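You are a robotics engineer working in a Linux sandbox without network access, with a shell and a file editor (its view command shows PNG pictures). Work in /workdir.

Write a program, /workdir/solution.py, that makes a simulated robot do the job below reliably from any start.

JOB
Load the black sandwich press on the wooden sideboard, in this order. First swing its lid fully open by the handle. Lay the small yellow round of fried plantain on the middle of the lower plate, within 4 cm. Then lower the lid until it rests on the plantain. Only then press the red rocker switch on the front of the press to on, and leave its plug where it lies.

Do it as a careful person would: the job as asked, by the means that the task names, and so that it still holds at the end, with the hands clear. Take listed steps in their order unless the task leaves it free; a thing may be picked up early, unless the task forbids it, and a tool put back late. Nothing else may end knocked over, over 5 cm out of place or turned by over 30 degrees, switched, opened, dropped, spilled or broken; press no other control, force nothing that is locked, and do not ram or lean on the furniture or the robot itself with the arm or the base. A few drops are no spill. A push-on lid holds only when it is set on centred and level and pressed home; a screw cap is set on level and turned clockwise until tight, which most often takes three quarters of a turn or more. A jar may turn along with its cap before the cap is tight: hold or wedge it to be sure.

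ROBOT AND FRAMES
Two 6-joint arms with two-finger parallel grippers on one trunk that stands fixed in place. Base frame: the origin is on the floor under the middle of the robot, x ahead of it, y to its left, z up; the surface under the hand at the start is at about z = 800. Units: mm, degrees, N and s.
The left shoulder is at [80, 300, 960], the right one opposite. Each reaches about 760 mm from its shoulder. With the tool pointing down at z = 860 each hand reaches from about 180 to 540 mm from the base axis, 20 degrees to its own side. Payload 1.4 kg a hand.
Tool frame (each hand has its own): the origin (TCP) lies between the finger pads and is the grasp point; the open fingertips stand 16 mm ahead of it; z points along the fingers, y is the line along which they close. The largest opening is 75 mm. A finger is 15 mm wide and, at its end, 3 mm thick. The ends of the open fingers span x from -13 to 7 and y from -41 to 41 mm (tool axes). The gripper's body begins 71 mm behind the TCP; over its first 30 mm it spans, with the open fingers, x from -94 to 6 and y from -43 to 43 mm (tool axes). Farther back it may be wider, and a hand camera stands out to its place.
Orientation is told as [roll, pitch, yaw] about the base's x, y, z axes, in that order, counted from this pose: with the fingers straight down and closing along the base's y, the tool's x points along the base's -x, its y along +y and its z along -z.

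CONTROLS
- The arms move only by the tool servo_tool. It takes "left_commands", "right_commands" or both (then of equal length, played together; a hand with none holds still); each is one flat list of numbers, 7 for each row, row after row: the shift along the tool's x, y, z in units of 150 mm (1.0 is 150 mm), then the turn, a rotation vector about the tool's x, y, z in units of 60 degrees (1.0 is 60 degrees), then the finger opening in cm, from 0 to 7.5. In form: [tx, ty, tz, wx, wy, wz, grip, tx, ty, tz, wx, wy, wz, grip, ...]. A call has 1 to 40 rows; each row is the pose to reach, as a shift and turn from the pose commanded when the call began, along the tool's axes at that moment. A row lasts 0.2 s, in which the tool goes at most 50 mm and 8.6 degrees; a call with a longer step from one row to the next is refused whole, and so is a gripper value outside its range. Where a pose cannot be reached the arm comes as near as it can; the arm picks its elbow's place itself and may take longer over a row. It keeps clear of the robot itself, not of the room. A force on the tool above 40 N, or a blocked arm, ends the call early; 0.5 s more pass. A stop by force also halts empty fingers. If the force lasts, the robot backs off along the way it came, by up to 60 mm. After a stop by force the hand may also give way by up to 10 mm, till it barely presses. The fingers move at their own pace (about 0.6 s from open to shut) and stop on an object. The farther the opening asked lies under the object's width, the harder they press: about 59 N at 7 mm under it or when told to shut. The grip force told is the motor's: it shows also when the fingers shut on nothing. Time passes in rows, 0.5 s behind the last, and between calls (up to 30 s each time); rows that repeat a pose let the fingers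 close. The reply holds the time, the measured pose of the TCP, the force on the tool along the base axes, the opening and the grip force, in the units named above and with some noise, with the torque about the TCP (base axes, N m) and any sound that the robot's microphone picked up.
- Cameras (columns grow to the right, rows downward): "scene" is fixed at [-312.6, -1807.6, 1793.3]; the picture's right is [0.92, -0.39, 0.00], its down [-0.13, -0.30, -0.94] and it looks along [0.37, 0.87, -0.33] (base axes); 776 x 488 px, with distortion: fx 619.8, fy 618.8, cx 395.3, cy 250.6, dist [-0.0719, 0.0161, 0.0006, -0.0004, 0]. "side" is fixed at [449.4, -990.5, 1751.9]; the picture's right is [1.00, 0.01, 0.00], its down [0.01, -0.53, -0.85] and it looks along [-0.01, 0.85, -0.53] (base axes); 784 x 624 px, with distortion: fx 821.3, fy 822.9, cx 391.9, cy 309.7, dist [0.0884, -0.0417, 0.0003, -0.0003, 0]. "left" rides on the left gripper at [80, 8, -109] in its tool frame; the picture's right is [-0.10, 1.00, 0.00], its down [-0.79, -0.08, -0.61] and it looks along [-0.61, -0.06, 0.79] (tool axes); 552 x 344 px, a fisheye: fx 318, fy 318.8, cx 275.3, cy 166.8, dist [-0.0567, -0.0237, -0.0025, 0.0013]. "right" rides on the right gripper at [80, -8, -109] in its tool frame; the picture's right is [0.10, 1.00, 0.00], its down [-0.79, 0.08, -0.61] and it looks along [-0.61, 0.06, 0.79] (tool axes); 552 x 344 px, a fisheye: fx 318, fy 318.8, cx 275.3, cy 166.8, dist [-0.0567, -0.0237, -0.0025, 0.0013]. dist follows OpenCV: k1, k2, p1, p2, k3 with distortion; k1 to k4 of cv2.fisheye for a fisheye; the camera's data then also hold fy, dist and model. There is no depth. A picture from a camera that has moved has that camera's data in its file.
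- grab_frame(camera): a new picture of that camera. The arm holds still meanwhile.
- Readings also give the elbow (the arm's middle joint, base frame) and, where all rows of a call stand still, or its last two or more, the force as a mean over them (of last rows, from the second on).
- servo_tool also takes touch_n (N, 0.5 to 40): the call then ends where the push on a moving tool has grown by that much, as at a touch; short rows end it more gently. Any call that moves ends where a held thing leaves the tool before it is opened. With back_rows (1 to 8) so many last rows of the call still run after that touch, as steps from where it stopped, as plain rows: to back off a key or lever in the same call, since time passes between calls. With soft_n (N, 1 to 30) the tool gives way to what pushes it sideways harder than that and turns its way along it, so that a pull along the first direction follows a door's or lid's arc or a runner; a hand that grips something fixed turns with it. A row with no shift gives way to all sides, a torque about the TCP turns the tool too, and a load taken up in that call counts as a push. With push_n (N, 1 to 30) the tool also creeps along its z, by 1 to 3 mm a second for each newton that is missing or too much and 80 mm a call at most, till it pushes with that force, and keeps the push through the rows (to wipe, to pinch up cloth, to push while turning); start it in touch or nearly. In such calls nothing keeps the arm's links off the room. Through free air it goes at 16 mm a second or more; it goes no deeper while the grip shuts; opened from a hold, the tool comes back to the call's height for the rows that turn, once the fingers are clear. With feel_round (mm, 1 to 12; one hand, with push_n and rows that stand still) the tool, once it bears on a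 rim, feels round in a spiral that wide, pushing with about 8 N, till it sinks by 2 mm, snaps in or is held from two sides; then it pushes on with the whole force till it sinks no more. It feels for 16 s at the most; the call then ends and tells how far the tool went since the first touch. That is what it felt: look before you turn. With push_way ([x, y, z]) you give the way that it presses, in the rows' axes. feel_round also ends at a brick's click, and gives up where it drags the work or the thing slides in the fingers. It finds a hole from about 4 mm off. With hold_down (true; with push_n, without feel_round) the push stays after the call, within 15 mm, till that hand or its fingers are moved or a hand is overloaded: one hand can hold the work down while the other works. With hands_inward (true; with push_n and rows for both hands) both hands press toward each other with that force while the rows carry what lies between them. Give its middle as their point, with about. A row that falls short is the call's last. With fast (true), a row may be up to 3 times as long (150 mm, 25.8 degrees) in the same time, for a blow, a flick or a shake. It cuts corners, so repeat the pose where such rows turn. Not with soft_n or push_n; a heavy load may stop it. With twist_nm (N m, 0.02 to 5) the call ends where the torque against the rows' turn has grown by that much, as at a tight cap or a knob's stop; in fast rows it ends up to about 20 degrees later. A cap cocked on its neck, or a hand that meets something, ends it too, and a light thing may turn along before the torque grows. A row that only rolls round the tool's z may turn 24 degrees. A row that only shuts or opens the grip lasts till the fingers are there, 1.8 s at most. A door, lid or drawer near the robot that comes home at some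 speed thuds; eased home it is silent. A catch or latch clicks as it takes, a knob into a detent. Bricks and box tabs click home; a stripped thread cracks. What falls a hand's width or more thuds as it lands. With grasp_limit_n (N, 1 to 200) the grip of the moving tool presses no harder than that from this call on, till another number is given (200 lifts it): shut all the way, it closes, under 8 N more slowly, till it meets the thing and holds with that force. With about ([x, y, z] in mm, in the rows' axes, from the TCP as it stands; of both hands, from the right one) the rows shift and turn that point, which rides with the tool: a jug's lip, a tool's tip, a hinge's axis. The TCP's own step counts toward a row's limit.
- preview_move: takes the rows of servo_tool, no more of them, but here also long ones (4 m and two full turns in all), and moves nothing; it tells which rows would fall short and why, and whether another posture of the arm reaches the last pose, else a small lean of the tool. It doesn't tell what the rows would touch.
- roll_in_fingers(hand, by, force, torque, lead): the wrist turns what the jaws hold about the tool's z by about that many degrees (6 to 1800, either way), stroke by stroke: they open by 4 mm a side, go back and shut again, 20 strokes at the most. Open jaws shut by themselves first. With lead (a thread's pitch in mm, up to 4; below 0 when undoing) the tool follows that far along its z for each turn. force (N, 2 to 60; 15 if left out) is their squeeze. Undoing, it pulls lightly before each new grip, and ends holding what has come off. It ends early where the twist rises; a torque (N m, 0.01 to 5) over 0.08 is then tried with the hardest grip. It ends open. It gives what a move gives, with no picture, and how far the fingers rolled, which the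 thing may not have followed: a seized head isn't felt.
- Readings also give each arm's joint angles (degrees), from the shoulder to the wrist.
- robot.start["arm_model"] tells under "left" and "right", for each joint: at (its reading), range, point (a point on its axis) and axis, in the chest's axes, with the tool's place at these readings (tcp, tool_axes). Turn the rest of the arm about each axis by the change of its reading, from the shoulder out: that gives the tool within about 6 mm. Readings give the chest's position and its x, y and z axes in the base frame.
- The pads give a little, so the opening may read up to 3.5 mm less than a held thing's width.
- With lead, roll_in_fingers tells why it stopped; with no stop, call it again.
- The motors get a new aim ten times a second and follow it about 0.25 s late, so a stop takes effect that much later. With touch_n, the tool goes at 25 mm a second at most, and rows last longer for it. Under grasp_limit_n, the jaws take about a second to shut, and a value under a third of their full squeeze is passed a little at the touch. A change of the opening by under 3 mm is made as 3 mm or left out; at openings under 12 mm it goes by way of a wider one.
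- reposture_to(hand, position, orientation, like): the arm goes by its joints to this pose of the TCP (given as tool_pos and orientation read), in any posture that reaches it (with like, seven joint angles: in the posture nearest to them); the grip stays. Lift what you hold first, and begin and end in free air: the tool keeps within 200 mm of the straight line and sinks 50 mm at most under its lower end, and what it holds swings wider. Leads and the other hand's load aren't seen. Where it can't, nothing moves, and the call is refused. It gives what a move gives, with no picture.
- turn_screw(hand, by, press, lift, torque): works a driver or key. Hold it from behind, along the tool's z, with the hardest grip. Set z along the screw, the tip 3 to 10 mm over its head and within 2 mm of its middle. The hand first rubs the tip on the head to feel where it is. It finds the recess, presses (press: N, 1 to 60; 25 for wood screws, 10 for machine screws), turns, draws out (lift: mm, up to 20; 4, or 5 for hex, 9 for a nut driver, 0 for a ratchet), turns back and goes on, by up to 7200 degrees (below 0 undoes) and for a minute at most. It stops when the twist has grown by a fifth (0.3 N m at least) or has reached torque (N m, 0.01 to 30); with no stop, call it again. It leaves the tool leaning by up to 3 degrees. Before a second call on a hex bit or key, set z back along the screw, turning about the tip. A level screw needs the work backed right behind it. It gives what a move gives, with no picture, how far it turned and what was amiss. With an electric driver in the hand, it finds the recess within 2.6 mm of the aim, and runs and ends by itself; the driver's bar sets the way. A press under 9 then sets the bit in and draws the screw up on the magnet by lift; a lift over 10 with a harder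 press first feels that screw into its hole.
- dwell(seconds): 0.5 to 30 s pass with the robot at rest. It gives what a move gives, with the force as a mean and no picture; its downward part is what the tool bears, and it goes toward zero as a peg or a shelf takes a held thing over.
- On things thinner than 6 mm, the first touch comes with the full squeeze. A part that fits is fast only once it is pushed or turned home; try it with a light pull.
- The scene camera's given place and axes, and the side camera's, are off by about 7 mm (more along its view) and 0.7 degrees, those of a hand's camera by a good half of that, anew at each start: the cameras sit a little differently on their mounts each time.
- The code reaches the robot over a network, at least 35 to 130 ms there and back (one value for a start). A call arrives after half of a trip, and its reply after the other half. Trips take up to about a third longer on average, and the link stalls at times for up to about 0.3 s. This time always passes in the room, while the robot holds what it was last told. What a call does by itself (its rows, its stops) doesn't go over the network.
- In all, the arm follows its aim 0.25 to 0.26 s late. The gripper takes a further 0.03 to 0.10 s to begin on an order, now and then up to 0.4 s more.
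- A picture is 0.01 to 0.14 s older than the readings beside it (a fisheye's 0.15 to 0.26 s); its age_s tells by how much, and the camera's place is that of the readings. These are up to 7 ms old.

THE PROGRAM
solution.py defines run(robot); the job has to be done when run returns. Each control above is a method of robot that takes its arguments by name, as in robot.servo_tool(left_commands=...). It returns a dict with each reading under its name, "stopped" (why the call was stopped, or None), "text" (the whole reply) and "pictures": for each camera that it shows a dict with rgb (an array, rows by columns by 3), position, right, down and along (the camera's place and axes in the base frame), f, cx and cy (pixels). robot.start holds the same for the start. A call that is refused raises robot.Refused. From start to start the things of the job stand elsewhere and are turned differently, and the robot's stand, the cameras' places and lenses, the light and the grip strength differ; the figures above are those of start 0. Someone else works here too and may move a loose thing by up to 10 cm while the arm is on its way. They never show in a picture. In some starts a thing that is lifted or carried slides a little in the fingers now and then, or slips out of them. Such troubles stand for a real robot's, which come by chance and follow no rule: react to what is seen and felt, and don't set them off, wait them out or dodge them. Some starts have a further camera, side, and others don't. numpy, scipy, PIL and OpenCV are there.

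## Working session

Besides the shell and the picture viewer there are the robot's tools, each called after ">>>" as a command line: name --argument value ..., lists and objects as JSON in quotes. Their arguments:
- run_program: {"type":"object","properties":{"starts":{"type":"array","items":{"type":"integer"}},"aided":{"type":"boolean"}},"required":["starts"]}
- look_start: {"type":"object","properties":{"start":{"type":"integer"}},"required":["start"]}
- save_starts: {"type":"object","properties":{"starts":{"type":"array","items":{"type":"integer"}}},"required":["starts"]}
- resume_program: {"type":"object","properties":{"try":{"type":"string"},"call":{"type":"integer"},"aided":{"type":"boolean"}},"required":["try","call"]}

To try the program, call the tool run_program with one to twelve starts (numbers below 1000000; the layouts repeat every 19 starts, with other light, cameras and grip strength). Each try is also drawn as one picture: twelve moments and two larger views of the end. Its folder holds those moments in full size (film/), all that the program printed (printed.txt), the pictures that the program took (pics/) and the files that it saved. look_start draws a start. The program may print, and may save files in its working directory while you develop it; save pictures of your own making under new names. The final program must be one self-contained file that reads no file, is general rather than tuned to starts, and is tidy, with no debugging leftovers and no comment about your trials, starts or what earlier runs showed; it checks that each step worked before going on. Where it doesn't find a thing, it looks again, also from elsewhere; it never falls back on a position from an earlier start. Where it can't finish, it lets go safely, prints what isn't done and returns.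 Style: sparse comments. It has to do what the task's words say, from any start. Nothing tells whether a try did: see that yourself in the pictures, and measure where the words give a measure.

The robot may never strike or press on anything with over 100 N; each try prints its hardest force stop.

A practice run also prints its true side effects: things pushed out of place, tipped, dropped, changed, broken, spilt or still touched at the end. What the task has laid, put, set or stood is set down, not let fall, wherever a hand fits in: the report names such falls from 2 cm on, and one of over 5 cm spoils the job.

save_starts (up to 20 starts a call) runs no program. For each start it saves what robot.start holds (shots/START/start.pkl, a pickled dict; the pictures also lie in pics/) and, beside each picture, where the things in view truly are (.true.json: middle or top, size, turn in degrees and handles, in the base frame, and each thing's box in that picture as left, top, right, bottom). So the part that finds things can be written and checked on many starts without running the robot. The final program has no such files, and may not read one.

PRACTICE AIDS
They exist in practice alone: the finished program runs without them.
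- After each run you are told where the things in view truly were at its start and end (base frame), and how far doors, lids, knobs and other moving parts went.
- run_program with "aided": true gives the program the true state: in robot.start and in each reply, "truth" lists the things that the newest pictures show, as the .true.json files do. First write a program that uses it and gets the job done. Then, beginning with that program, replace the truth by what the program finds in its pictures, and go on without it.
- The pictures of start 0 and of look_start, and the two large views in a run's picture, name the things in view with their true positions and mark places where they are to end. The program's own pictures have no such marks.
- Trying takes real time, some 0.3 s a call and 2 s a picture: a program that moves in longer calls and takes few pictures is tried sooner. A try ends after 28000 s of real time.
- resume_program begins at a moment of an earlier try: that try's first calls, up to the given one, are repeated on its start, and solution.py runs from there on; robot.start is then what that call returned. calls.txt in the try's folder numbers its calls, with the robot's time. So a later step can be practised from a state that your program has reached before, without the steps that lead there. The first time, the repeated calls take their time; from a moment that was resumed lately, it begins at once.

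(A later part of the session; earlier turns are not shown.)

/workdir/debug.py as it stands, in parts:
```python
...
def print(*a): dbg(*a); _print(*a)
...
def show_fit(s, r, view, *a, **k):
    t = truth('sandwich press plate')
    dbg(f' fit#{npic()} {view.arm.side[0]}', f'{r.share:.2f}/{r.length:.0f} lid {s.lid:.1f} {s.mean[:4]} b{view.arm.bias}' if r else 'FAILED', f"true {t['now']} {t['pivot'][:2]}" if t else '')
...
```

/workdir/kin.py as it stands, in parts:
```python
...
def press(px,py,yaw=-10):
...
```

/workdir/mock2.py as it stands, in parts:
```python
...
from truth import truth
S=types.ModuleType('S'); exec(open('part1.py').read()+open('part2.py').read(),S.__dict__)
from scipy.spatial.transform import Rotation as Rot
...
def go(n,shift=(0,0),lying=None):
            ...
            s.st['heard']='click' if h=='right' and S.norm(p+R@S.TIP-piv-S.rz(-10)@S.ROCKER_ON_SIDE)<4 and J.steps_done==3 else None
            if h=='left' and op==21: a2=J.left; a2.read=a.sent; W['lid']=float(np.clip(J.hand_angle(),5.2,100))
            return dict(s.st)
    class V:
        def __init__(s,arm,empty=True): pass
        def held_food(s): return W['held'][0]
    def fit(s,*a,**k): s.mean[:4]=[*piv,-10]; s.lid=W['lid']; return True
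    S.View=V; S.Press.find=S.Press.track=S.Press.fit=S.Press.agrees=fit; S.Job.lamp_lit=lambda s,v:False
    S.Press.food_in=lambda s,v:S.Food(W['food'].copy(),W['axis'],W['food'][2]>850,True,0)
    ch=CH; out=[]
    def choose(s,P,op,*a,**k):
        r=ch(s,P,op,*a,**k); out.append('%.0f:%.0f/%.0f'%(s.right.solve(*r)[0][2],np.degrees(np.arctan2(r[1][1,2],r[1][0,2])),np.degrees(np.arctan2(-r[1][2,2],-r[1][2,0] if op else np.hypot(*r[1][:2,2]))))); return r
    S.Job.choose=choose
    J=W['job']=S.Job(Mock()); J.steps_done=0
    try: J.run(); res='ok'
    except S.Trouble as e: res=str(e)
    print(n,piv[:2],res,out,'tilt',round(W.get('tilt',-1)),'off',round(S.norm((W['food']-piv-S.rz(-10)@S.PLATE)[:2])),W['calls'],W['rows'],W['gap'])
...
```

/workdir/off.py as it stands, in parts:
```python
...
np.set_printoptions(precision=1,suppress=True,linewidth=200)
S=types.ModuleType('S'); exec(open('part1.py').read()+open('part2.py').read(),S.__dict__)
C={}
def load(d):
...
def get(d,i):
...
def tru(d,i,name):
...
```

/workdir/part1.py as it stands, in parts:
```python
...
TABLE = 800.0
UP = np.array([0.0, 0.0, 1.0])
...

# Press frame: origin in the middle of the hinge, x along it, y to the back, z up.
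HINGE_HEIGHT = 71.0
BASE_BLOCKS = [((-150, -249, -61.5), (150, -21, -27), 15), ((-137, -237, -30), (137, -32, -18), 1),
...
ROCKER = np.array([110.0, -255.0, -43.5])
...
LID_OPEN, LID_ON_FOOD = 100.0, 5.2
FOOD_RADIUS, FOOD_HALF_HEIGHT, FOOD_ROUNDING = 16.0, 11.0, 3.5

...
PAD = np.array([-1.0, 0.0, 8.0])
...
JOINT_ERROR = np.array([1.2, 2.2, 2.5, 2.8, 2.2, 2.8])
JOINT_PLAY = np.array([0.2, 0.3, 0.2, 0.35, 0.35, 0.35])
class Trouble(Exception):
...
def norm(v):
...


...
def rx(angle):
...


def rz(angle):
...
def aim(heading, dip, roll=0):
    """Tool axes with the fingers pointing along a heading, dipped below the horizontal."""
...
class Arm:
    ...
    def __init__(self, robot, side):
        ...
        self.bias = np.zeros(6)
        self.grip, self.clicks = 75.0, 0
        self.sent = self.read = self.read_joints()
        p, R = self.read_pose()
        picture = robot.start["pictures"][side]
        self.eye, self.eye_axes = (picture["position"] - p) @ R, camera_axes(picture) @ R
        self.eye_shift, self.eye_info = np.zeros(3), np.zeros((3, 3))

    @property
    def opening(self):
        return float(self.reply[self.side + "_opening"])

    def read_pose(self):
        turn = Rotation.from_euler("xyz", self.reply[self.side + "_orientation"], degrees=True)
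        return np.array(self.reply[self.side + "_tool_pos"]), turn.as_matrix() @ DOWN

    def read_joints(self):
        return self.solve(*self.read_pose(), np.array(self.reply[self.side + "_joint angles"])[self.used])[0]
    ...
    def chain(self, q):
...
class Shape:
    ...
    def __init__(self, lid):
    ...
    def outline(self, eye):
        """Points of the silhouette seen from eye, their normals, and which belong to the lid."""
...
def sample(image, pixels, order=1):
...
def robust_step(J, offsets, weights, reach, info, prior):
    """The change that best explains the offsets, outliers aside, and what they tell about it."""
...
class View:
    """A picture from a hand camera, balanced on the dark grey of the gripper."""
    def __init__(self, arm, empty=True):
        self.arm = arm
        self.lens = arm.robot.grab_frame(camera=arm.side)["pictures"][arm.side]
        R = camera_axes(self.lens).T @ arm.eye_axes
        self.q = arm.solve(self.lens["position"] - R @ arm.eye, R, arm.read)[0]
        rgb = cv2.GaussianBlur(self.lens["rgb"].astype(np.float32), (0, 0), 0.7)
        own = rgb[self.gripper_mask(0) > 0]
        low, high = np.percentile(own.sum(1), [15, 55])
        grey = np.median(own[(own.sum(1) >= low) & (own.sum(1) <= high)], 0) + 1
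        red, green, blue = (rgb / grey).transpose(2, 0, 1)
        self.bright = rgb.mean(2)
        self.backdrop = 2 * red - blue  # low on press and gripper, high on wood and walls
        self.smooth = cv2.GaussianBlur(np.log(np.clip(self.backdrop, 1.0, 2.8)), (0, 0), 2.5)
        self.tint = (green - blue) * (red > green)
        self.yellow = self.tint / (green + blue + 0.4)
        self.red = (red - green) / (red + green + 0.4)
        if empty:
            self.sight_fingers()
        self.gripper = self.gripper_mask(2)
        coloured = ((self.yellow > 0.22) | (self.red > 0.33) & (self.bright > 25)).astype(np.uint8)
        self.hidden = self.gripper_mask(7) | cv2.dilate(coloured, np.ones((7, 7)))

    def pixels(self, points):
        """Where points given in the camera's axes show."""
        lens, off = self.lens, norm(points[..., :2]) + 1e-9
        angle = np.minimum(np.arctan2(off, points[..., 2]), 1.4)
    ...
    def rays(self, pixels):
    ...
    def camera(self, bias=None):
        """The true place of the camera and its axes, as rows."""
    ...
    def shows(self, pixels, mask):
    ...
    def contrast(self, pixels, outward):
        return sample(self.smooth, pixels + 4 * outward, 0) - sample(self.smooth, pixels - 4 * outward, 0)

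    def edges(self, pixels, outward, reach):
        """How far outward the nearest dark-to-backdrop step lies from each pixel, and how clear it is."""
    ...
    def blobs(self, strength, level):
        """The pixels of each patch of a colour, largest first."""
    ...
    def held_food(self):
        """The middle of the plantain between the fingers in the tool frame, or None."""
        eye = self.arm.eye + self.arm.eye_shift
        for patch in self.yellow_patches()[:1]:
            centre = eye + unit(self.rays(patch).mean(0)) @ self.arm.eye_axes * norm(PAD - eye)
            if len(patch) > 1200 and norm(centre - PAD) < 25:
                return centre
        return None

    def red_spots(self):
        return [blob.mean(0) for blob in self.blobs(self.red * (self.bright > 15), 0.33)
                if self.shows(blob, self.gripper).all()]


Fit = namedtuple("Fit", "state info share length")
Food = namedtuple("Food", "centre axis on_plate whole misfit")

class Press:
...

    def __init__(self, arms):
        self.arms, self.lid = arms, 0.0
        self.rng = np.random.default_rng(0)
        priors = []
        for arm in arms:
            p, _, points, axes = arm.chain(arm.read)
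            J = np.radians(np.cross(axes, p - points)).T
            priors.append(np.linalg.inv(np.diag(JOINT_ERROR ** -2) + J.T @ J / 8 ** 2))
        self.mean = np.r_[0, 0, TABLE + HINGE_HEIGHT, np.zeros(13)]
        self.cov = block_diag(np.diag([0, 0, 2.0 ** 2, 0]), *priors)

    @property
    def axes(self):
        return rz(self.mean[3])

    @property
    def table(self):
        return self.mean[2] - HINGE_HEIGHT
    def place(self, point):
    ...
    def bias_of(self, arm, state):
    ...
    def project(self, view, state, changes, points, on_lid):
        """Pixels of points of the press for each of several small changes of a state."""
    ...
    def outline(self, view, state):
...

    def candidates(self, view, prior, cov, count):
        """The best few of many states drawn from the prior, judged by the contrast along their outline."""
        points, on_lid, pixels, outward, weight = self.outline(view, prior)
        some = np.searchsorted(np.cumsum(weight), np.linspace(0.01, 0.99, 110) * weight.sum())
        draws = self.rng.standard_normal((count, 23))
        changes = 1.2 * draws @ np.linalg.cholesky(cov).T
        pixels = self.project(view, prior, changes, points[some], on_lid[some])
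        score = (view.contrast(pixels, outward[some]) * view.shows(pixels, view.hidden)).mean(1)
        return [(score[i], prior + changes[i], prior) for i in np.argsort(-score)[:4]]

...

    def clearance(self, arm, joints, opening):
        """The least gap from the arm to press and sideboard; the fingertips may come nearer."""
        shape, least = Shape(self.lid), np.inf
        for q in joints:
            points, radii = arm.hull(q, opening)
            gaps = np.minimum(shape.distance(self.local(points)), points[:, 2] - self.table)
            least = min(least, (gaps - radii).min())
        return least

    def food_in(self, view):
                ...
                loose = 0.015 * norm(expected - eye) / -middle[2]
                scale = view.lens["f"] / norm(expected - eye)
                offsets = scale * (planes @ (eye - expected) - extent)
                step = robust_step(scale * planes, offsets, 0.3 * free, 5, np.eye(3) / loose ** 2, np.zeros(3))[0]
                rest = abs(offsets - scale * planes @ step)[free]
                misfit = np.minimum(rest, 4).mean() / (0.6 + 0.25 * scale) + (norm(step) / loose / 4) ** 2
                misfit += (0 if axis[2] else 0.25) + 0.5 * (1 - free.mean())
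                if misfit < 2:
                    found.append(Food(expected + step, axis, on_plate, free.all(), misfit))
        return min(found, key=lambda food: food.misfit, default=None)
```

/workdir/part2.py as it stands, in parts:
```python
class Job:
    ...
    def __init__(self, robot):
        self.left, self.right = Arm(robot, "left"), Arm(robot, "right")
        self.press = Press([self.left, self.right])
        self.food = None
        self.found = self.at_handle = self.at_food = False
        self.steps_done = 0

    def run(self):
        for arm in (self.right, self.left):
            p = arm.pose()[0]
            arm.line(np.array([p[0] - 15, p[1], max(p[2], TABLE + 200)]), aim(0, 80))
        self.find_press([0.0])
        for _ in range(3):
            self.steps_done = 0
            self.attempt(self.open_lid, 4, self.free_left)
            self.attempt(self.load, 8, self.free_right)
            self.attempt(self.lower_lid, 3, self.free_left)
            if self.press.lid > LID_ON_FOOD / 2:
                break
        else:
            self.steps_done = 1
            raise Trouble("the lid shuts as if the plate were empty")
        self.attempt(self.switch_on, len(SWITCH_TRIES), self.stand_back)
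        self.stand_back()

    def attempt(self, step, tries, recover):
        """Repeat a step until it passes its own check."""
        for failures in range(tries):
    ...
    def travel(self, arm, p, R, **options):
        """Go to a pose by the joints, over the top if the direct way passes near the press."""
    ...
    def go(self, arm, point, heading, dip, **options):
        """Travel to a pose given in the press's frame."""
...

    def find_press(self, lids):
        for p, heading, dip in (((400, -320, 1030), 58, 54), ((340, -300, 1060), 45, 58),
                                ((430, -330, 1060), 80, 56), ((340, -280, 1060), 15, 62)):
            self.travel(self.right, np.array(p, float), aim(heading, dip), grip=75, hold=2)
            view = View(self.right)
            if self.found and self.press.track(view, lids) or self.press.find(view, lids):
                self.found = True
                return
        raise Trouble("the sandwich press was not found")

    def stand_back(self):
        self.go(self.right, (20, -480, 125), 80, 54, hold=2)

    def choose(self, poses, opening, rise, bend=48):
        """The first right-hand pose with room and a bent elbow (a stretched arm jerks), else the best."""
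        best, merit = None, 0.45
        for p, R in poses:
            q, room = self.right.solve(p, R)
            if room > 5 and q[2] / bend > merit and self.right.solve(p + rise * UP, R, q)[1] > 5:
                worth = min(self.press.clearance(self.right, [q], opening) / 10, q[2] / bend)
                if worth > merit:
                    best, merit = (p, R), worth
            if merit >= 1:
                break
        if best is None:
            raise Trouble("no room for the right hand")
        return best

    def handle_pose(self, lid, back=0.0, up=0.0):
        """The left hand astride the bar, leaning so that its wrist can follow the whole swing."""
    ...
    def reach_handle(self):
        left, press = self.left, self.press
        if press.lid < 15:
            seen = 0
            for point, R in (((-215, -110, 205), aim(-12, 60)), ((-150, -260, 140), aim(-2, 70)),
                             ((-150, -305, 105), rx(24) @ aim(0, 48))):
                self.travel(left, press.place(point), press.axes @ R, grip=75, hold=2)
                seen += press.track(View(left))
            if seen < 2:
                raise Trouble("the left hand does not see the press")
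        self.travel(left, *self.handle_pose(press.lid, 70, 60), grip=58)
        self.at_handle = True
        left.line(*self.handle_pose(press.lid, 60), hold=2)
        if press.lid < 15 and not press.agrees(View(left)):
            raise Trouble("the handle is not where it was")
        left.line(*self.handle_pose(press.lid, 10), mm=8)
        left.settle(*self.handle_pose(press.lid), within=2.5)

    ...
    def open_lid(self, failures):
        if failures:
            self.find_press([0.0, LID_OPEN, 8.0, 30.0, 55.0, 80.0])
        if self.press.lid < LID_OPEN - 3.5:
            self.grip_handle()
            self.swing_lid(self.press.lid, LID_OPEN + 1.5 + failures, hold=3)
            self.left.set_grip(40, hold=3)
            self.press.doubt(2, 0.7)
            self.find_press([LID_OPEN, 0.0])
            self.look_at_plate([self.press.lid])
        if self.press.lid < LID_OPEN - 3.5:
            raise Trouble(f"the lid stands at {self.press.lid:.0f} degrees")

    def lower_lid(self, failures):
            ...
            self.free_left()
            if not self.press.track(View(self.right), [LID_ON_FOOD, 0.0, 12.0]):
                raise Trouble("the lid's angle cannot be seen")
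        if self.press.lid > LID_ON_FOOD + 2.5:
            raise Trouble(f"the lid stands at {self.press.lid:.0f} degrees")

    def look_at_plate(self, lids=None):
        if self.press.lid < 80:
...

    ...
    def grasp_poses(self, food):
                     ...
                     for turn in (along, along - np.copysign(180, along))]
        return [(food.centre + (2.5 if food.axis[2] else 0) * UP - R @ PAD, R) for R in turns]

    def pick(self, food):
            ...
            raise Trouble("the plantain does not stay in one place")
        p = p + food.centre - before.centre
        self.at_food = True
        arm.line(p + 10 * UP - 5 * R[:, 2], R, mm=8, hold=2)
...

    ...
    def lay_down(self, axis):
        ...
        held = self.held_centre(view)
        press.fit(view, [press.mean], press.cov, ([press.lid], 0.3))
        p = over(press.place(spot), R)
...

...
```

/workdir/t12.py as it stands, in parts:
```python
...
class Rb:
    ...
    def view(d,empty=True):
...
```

View /tmp/a.png

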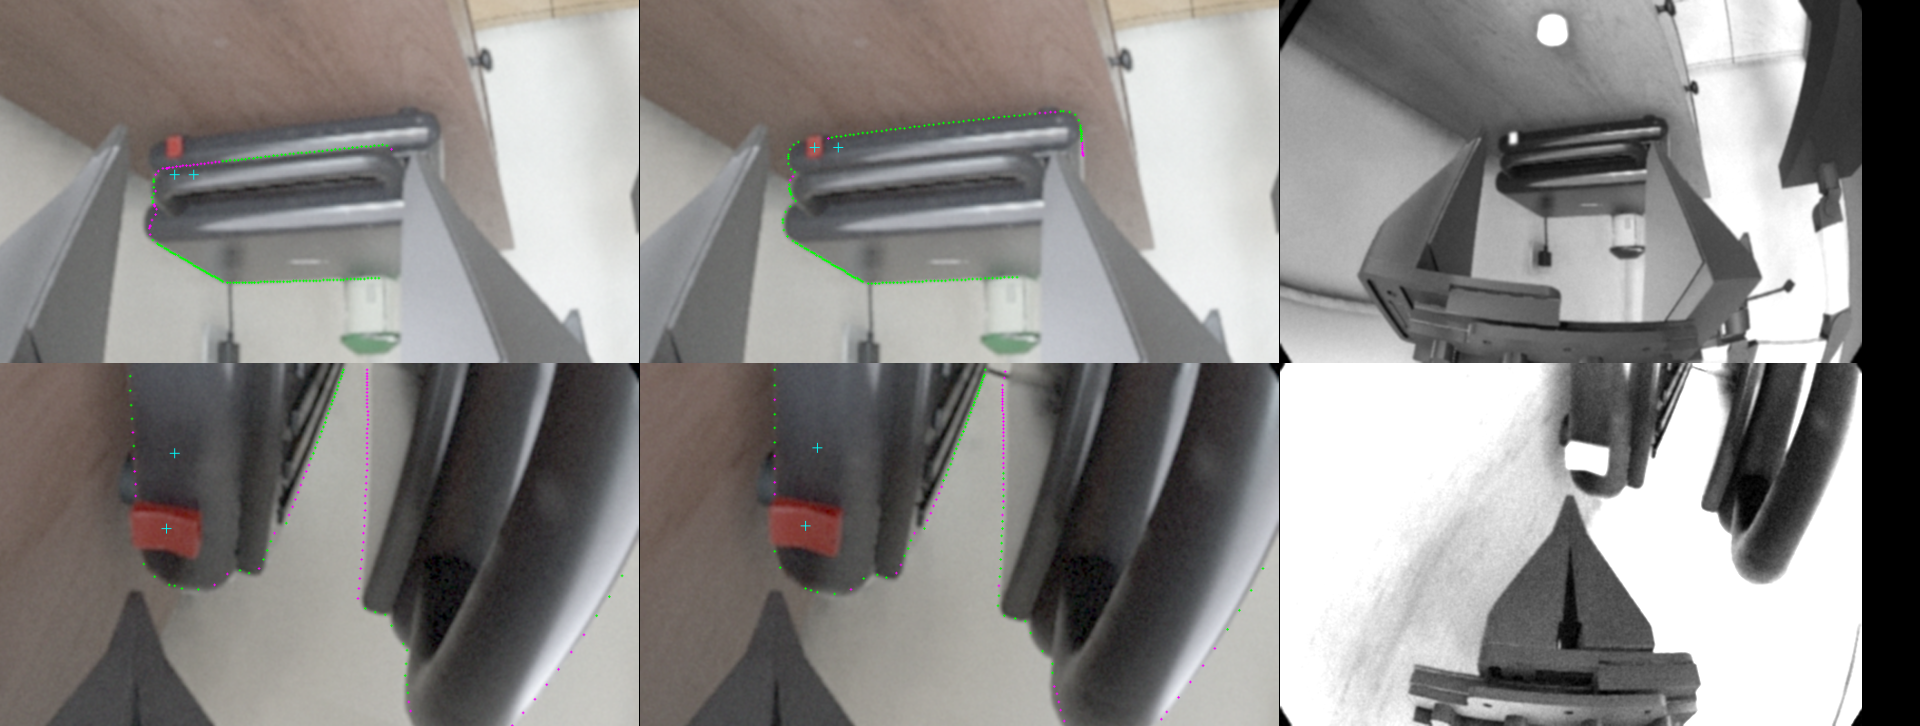

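```bash
cd /workdir && export OMP_NUM_THREADS=1 && python3 - <<'E'
s=open('part1.py').read()
# reset
a=s.index("    def __init__(self, arms):"); b=s.index("    @property\n    def axes")
s=s[:a]+'''    def __init__(self, arms):
        self.arms, self.lid = arms, 0.0
        self.rng = np.random.default_rng(0)
        priors = []
        for arm in arms:
            p, _, points, axes = arm.chain(arm.read)
            J = np.radians(np.cross(axes, p - points)).T
            priors.append(np.linalg.inv(np.diag(JOINT_ERROR ** -2) + J.T @ J / 8 ** 2))
        self.first_cov = block_diag(np.diag([0, 0, 2.0 ** 2, 0]), *priors)
        self.forget()

    def forget(self):
        self.mean, self.cov = np.r_[0, 0, TABLE + HINGE_HEIGHT, np.zeros(13)], self.first_cov
        for arm in self.arms:
            arm.bias = np.zeros(6)

'''+s[b:]
a=s.index("    def candidates("); b=s.index("    def clearance(")
s=s[:a]+'''    def candidates(self, view, prior, cov, count=3000):
        """The best few of many states drawn from the prior, judged by the contrast along their outline."""
        points, on_lid, pixels, outward, weight = self.outline(view, prior)
        some = np.searchsorted(np.cumsum(weight), np.linspace(0.01, 0.99, 110) * weight.sum())
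        changes = 1.2 * self.rng.standard_normal((count, 23)) @ np.linalg.cholesky(cov).T

        def rocker(changes):
            return self.project(view, prior, changes, ROCKER[None], np.zeros(1))[:, 0]

        expected = rocker(PROBES)
        J = (expected[1:] - expected[0]).T / PROBE
        sureness = np.linalg.inv(J @ cov @ J.T + np.eye(2))
        for spot in view.red_spots[:3]:
            if (spot - expected[0]) @ sureness @ (spot - expected[0]) < 20:
                for _ in range(3):
                    changes += (spot - rocker(changes)) @ sureness @ J @ cov
                break
        pixels = self.project(view, prior, changes, points[some], on_lid[some])
        score = (view.contrast(pixels, outward[some]) * view.shows(pixels, view.hidden)).mean(1)
        return [(score[i], prior + changes[i], prior) for i in np.argsort(-score)[:4]]

    def refine(self, view, state, prior, info):
        for reach in (14, 10, 7, 5, 4, 3, 3):
            points, on_lid, pixels, outward, weight = self.outline(view, state)
            seen = view.shows(pixels, view.hidden)
            if seen.sum() < 20:
                return Fit(state, info, 0, 0, False)
            points, on_lid, pixels, outward, weight = (v[seen] for v in (points, on_lid, pixels, outward, weight))
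            offsets, clear = view.edges(pixels, outward, reach)
            moved = self.project(view, state, PROBES, np.vstack([points, ROCKER]), np.r_[on_lid, 0])
            slopes = (moved[1:] - moved[0]) / PROBE
            J, trust = (slopes[:, :-1] * outward).sum(2).T, 0.25 * weight * clear
            length = weight[(abs(offsets) < np.maximum(1.7, 1.3 * norm(J[:, :3]))) & (clear > 0.3)].sum()
            spots = [spot - moved[0, -1] for spot in view.red_spots if norm(spot - moved[0, -1]) < 1.5 * reach]
            for spot in spots[:1]:
                J, offsets, trust = np.vstack([J, slopes[:, -1].T]), np.r_[offsets, spot], np.r_[trust, 1, 1]
            step, gained = robust_step(J, offsets, trust, reach, info, prior - state)
            state = state + step
        return Fit(state, info + gained, length / weight.sum(), length, bool(spots))

    def fit(self, view, means, cov, lids, share):
        """Match the outline, starting around each mean and lid angle; keep the result if it is good."""
        cov = block_diag(cov, np.diag(np.r_[JOINT_PLAY, 2.5 if lids else 0.3] ** 2))
        info = np.linalg.inv(cov)
        priors = [np.r_[mean, np.zeros(6), lid] for mean in means for lid in lids or [self.lid]]
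        starts = sorted((c for prior in priors for c in self.candidates(view, prior, cov)), key=lambda c: -c[0])
        starts = [(priors[0], priors[0])] + [c[1:] for c in starts[:3 + len(priors) // 2]]
        best, merit = None, 0
        for state, prior in starts:
            fit = self.refine(view, state, prior, info)
            surprise = (fit.state - prior) @ info @ (fit.state - prior)
            worth = fit.length * fit.share + 15 * fit.rocker - surprise / 2
            if fit.share + 0.1 * fit.rocker > share and fit.length > 25 and surprise < 45 and worth > merit:
                best, merit = fit, worth
        if best:
            self.mean, self.cov = best.state[:16], np.linalg.inv(best.info)[:16, :16]
            self.lid = max(best.state[22], 0)
            view.arm.bias = self.bias_of(view.arm, best.state)
        return best

    def track(self, view, lids=()):
        """Refine the estimate from a picture, and the lid's angle too if guesses for it are given."""
        if_moved = self.cov + np.diag(np.r_[25.0, 25, 0, 5, np.zeros(12)] ** 2)
        return bool(self.fit(view, [self.mean], self.cov, lids, 0.58)
                    or self.fit(view, [self.mean], if_moved, lids, 0.72))

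    def agrees(self, view):
        """Whether a picture too poor to measure in shows the press about where it is thought to be."""
        prior = np.r_[self.mean, np.zeros(6), self.lid]
        info = np.linalg.inv(block_diag(self.cov, np.diag(np.r_[JOINT_PLAY, 0.3] ** 2)))
        return self.refine(view, prior, prior, info).share > 0.25

    def find(self, view, lids):
        """Search afresh, around each red spot that could be the rocker."""
        eye, axes = view.camera()
        cov = self.cov.copy()
        cov[[0, 1, 3], :] = cov[:, [0, 1, 3]] = 0
        cov[[0, 1, 3], [0, 1, 3]] = np.square([60, 60, 7])
        for spot in view.red_spots[:3]:
            ray = view.rays(spot) @ axes
            if ray[2] < -0.1:
                rocker = eye + ray * (self.mean[2] + ROCKER[2] - eye[2]) / ray[2]
                yaws = np.degrees(np.arctan2(ray[1], ray[0])) - 90 + np.arange(-60, 61, 12)
                means = [np.r_[rocker - rz(yaw) @ ROCKER, yaw, self.mean[4:]] for yaw in yaws]
                if self.fit(view, means, cov, lids, 0.8):
                    return True
        return False

'''+s[b:]
s=s.replace('''    def red_spots(self):
        return [blob.mean(0) for blob in self.blobs(self.red * (self.bright > 15), 0.33)
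                if self.shows(blob, self.gripper).all()]
''','').replace("        return None\n\n\n\nFit","        return None\n\n\nFit")
s=s.replace("""np.ones((7, 7)))

    def pixels""","""np.ones((7, 7)))
        self.red_spots = [blob.mean(0) for blob in self.blobs(self.red * (self.bright > 15), 0.33)
                          if self.shows(blob, self.gripper).all()]

    def pixels""")
s=s.replace('"state info share length")','"state info share length rocker")')
s=s.replace('"centre axis on_plate whole misfit")','"centre height axis on_plate whole misfit")\nPROBE = 0.02\nPROBES = np.vstack([np.zeros(23), PROBE * np.eye(23)])')
s=s.replace("Food(expected + step, axis,","Food(expected + step, height, axis,")
s=s.replace("        return sample(self.smooth, pixels + 4 * outward, 0) - sample(self.smooth, pixels - 4 * outward, 0)","        rise = sample(self.smooth, pixels + 4 * outward, 0) - sample(self.smooth, pixels - 4 * outward, 0)\n        return np.tanh(rise / 0.6)")
s=s.replace("np.clip(self.backdrop, 1.0, 2.8)","np.clip(self.backdrop, 0.8, 2.8)")
open('part1.py','w').write(s)
E
cat > t25.py <<'E'
# re-fit every logged press picture from its logged prior, and search afresh in the first one
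from off import *
import glob,time
for d in sys.argv[1:]:
    L,G,N=load(d); out=[]
    for i,n in enumerate(N):
        J,v=get(d,i); P=J.press; t=tru(d,i,'sandwich press plate')
        if i==0:
            t0=time.time(); r=[]; f0=P.fit; P.fit=lambda *a:(r.append(f0(*a)),r[-1])[1]; ok=P.find(v,[0.])
            print(d,'find',ok,ok and (round(r[-1].share,2),round(r[-1].length)),P.mean[:4]-[*t['pivot'],-10] if t else P.mean[:4],round(P.lid,1),'shift',v.arm.eye_shift-N[1]['shift']*0,'%.1fs'%(time.time()-t0))
        elif i+1<len(N) and not np.allclose(N[i+1]['mean'],n['mean']):
            lids=[N[i+1]['lid']] if abs(N[i+1]['lid']-n['lid'])>3 else ()
            f=P.fit(v,[P.mean],P.cov,lids,0.3); out.append(f"{i}{n['side'][0]}:"+(f"{f.share:.2f}/{f.length:.0f}{'r' if f.rocker else ''}" if f else 'X'))
    print('   ',' '.join(out))
E
python3 t25.py runs/013_start26 runs/013_start7 runs/013_start15 runs/013_start34 runs/011_start18 runs/011_start3
```

```text
runs/013_start26 find True (np.float64(0.94), 62) [ 25.8 -13.9  -0.1  -2.4] 0.2 shift [-0.   1.5 -2.3] 4.0s
    4r:0.77/43 5l:X 6r:0.64/42r 7l:0.43/54 8l:0.81/127 9l:0.78/89r 11r:0.67/44r 12r:0.90/145r 18r:0.78/98 19r:0.47/59r 20r:0.83/81r 23r:0.57/39r 25r:0.59/45r 27r:0.62/48r 28r:0.74/71r
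runs/013_start7 find True (np.float64(0.92), 61) [ 29.2 -13.5  -0.3  -2.6] 0.3 shift [ 0.9  1.5 -4.6] 3.6s
    1l:0.95/115 2l:0.84/131r 3l:0.81/94r 5r:0.78/53r 6r:0.94/148r 12r:0.72/92 13r:0.53/65r 14r:0.81/78r 15r:0.80/54r 16r:0.85/78r
runs/013_start15 find True (np.float64(0.92), 57) [ 5.4  4.  -0.3 -0.2] 0.1 shift [-4.8  4.   7.6] 3.5s
    1l:0.95/119 2l:0.84/132 3l:0.77/90 5r:0.82/56r 6r:0.94/131r 12r:0.74/104 13r:0.43/55r 14r:0.87/86r 15r:0.86/52r 16r:0.84/91r
runs/013_start34 find True (np.float64(0.96), 59) [ 2.3  3.7 -0.2  0.4] 0.1 shift [-2.1 -3.8  1. ] 3.2s
    1l:0.84/106 2l:0.83/133r 3l:0.76/90r 5r:0.81/52r 6r:0.94/121r 12r:0.75/99 13r:0.48/62r 14r:0.93/89r 15r:0.94/62r 16r:0.82/98r
runs/011_start18 find True (np.float64(0.9), 76) [16.6 -0.7 -0.3 -2.2] 0.0 shift [-1.2 -0.6 -1.4] 2.9s
    1l:0.95/114 2l:0.77/119r 3l:0.83/94r 5r:0.77/71r 6r:0.95/137r 12r:0.82/110 13r:0.44/55r 14r:0.87/82r 15r:0.70/61r 16r:0.71/71r
runs/011_start3 find True (np.float64(0.89), 58) [14.3  1.9 -0.3 -1.5] 0.1 shift [ 0.9  3.7 -4.4] 3.2s
    1l:0.93/107 2l:0.79/121r 3l:0.81/91r 5r:0.79/55r 6r:0.94/134r 12r:0.77/95 13r:0.44/58r 14r:0.80/78r 15r:0.71/63r 16r:0.79/80r
```

```bash
cd /workdir && export OMP_NUM_THREADS=1 && python3 - <<'E'
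s=open('part2.py').read()
a=s.index("    def find_press("); b=s.index("    def choose(")
s=s[:a]+'''    def find_press(self, lids):
        """Search from viewpoints not tried last time, and confirm the find from straight ahead."""
        for p, heading, dip in itertools.islice(self.viewpoints, len(VIEWPOINTS)):
            self.travel(self.right, np.array(p, float), aim(heading, dip), grip=75, hold=2)
            if self.press.find(View(self.right), lids):
                self.found = True
                if self.sees_press(lids):
                    return
        raise Trouble("the sandwich press was not found")

    def sees_press(self, lids):
        self.stand_back()
        return self.press.track(View(self.right), lids)

    def check_press(self, lids):
        if not self.sees_press(lids):
            self.find_press(lids + ANY_LID)

    def stand_back(self):
        self.go(self.right, (20, -480, 125), 80, 54, grip=75, hold=2)

'''+s[b:]
s=s.replace("        self.food = None\n","        self.viewpoints = itertools.cycle(VIEWPOINTS)\n        self.food = None\n")
a=s.index("            seen = 0\n"); b=s.index("        self.travel(left, *self.handle_pose(press.lid, 70, 60)")
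s=s[:a]+'''            for point, R, needed in (((-215, -110, 205), aim(-12, 60), True), ((-150, -260, 140), aim(-2, 70), True),
                                     ((-150, -305, 105), rx(24) @ aim(0, 48), False)):
                self.travel(left, press.place(point), press.axes @ R, grip=75, hold=2)
                if not press.track(View(left)) and needed:
                    raise Trouble("the left hand does not see the press")
'''+s[b:]
s=s.replace("""            self.find_press([0.0, LID_OPEN, 8.0, 30.0, 55.0, 80.0])
""","""            self.press.forget()
            self.find_press(ANY_LID)
""")
s=s.replace("            self.find_press([LID_OPEN, 0.0])\n","            self.check_press([LID_OPEN])\n")
s=s.replace("""        self.stand_back()
        if failures:
            self.find_press([LID_ON_FOOD, LID_OPEN, 0.0, 15.0, 30.0, 55.0, 80.0])
""","""        self.stand_back()
""")
s=s.replace("""            if not self.press.track(View(self.right), [LID_ON_FOOD, 0.0, 12.0]):
                raise Trouble("the lid's angle cannot be seen")
""","""            self.check_press([LID_ON_FOOD, 0.0, 12.0])
""")
s=s.replace("def look_at_plate(self, lids=None)","def look_at_plate(self, lids=())")
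s=s.replace("press.fit(view, [press.mean], press.cov, ([press.lid], 0.3))","press.fit(view, [press.mean], press.cov, (), 0.58)")
s=s.replace("""        return [(food.centre + (2.5 if food.axis[2] else 0) * UP - R @ PAD, R) for R in turns]""","""        centre = np.r_[food.centre[:2], food.height + (2.5 if food.axis[2] else 0)]
        return [(centre - R @ PAD, R) for R in turns]""")
s=s.replace("        p = p + food.centre - before.centre\n","        p = p + food.centre - np.r_[before.centre[:2], before.height]\n")
open('part2.py','w').write(s)
s=open('part1.py').read()
s=s.replace("FOOD_RADIUS, FOOD_HALF_HEIGHT, FOOD_ROUNDING =","ANY_LID = [0.0, LID_OPEN, 7.0, 20.0, 40.0, 60.0, 80.0]\nFOOD_RADIUS, FOOD_HALF_HEIGHT, FOOD_ROUNDING =")
s=s.replace("\n# Press frame:","""VIEWPOINTS = [((400, -320, 1030), 58, 54), ((340, -300, 1060), 45, 56), ((430, -330, 1060), 75, 56),
              ((340, -280, 1060), 20, 60)]  # place, heading and dip of the right hand

# Press frame:""")
open('part1.py','w').write(s)
s=open('mock2.py').read()
s=s.replace("S.Food(W['food'].copy(),W['axis']","S.Food(W['food'].copy(),W['food'][2],W['axis']")
open('mock2.py','w').write(s)
E
sed -n 1,48p part1.py; python3 mock2.py 0 15; cat part1.py part2.py debug.py > solution.py
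```

```text
"""Open the sandwich press, lay the plantain in, lower the lid and switch the press on.

The hand cameras fit a model of the press's outline. Each fit refines both the press's place
and the arms' joint errors, so that all moves are planned in true coordinates (mm, degrees).
"""
import itertools
from collections import namedtuple

import cv2
import numpy as np
from scipy.linalg import block_diag
from scipy.ndimage import map_coordinates
from scipy.spatial.transform import Rotation

TABLE = 800.0
UP = np.array([0.0, 0.0, 1.0])
DOWN = np.diag([-1.0, 1.0, -1.0])
VIEWPOINTS = [((400, -320, 1030), 58, 54), ((340, -300, 1060), 45, 56), ((430, -330, 1060), 75, 56),
              ((340, -280, 1060), 20, 60)]  # place, heading and dip of the right hand

# Press frame: origin in the middle of the hinge, x along it, y to the back, z up.
HINGE_HEIGHT = 71.0
BASE_BLOCKS = [((-150, -249, -61.5), (150, -21, -27), 15), ((-137, -237, -30), (137, -32, -18), 1),
               ((-125, -224, -20), (125, -44, -13.5), 1), ((-88, -21, -57), (88, 13, -8), 2)]
LID_BLOCKS = [((-150, -248, 4.5), (150, -21.5, 46.5), 19), ((-136, -237.5, -5), (136, -31, 8), 1),
              ((-76, -23, 1), (76, 10, 22), 8)]
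HANDLE_BEND = [(105, -240), (105, -281), (99, -295), (85, -301)]
HANDLE_HEIGHT, HANDLE_RADIUS = 14.4, 10.0
PLATE = np.array([0.0, -134.0, -13.0])
PLATE_HALF = np.array([137.0, 103.0])
ROCKER = np.array([110.0, -255.0, -43.5])
ROCKER_ON_SIDE = np.array([110.0, -257.0, -50.5])
LAMP = np.array([86.0, -250.0, -43.0])
SWITCH_TRIES = [(0, 10), (-1.5, 12), (1.5, 15), (0, 19), (-1, 24)]  # aim above the on side, force
LID_OPEN, LID_ON_FOOD = 100.0, 5.2
ANY_LID = [0.0, LID_OPEN, 7.0, 20.0, 40.0, 60.0, 80.0]
FOOD_RADIUS, FOOD_HALF_HEIGHT, FOOD_ROUNDING = 16.0, 11.0, 3.5

# Tool frame; y counts outward from a finger's inner face.
FINGER_OUTLINE = np.array([(-56, 3, -39), (-39.7, 1.3, -24.4), (-6.9, -0.5, 12), (4.8, 0, 15.5),
                           (6.8, 1.9, 13.9), (8, 6.3, -14.9), (7.9, 22.2, -53.3), (6, 23.1, -63)])
PAD = np.array([-1.0, 0.0, 8.0])
TIP = np.array([4.0, 0.0, 15.5])
JOINT_STIFFNESS = np.array([80e3, 80e3, 80e3, 10e3, 10e3, 10e3])
MOST_LEAD = np.array([10.0, 10.0, 14.0])
JOINT_ERROR = np.array([1.2, 2.2, 2.5, 2.8, 2.2, 2.8])
JOINT_PLAY = np.array([0.2, 0.3, 0.2, 0.35, 0.35, 0.35])

0 [547. 201.] ok ['151:30/48', '70:39/48', '63:70/24'] tilt 0 off 0 55 449 {'r0': 116, 'wall': 65, 'lantern': 96, 'radio': 96, 'arms': 48, 'l0': 72, 'r1': 12, 'r2': 127, 'l2': 72, 'r3': 15, 'r4': 42}
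15 [597. 301.] ok ['110:16/48', '48:42/34', '63:50/22'] tilt 14 off 8 55 463 {'r0': 117, 'wall': 105, 'lantern': 135, 'radio': 88, 'arms': 69, 'l0': 71, 'r1': 12, 'r2': 129, 'l2': 61, 'r3': 11, 'r4': 38}
```

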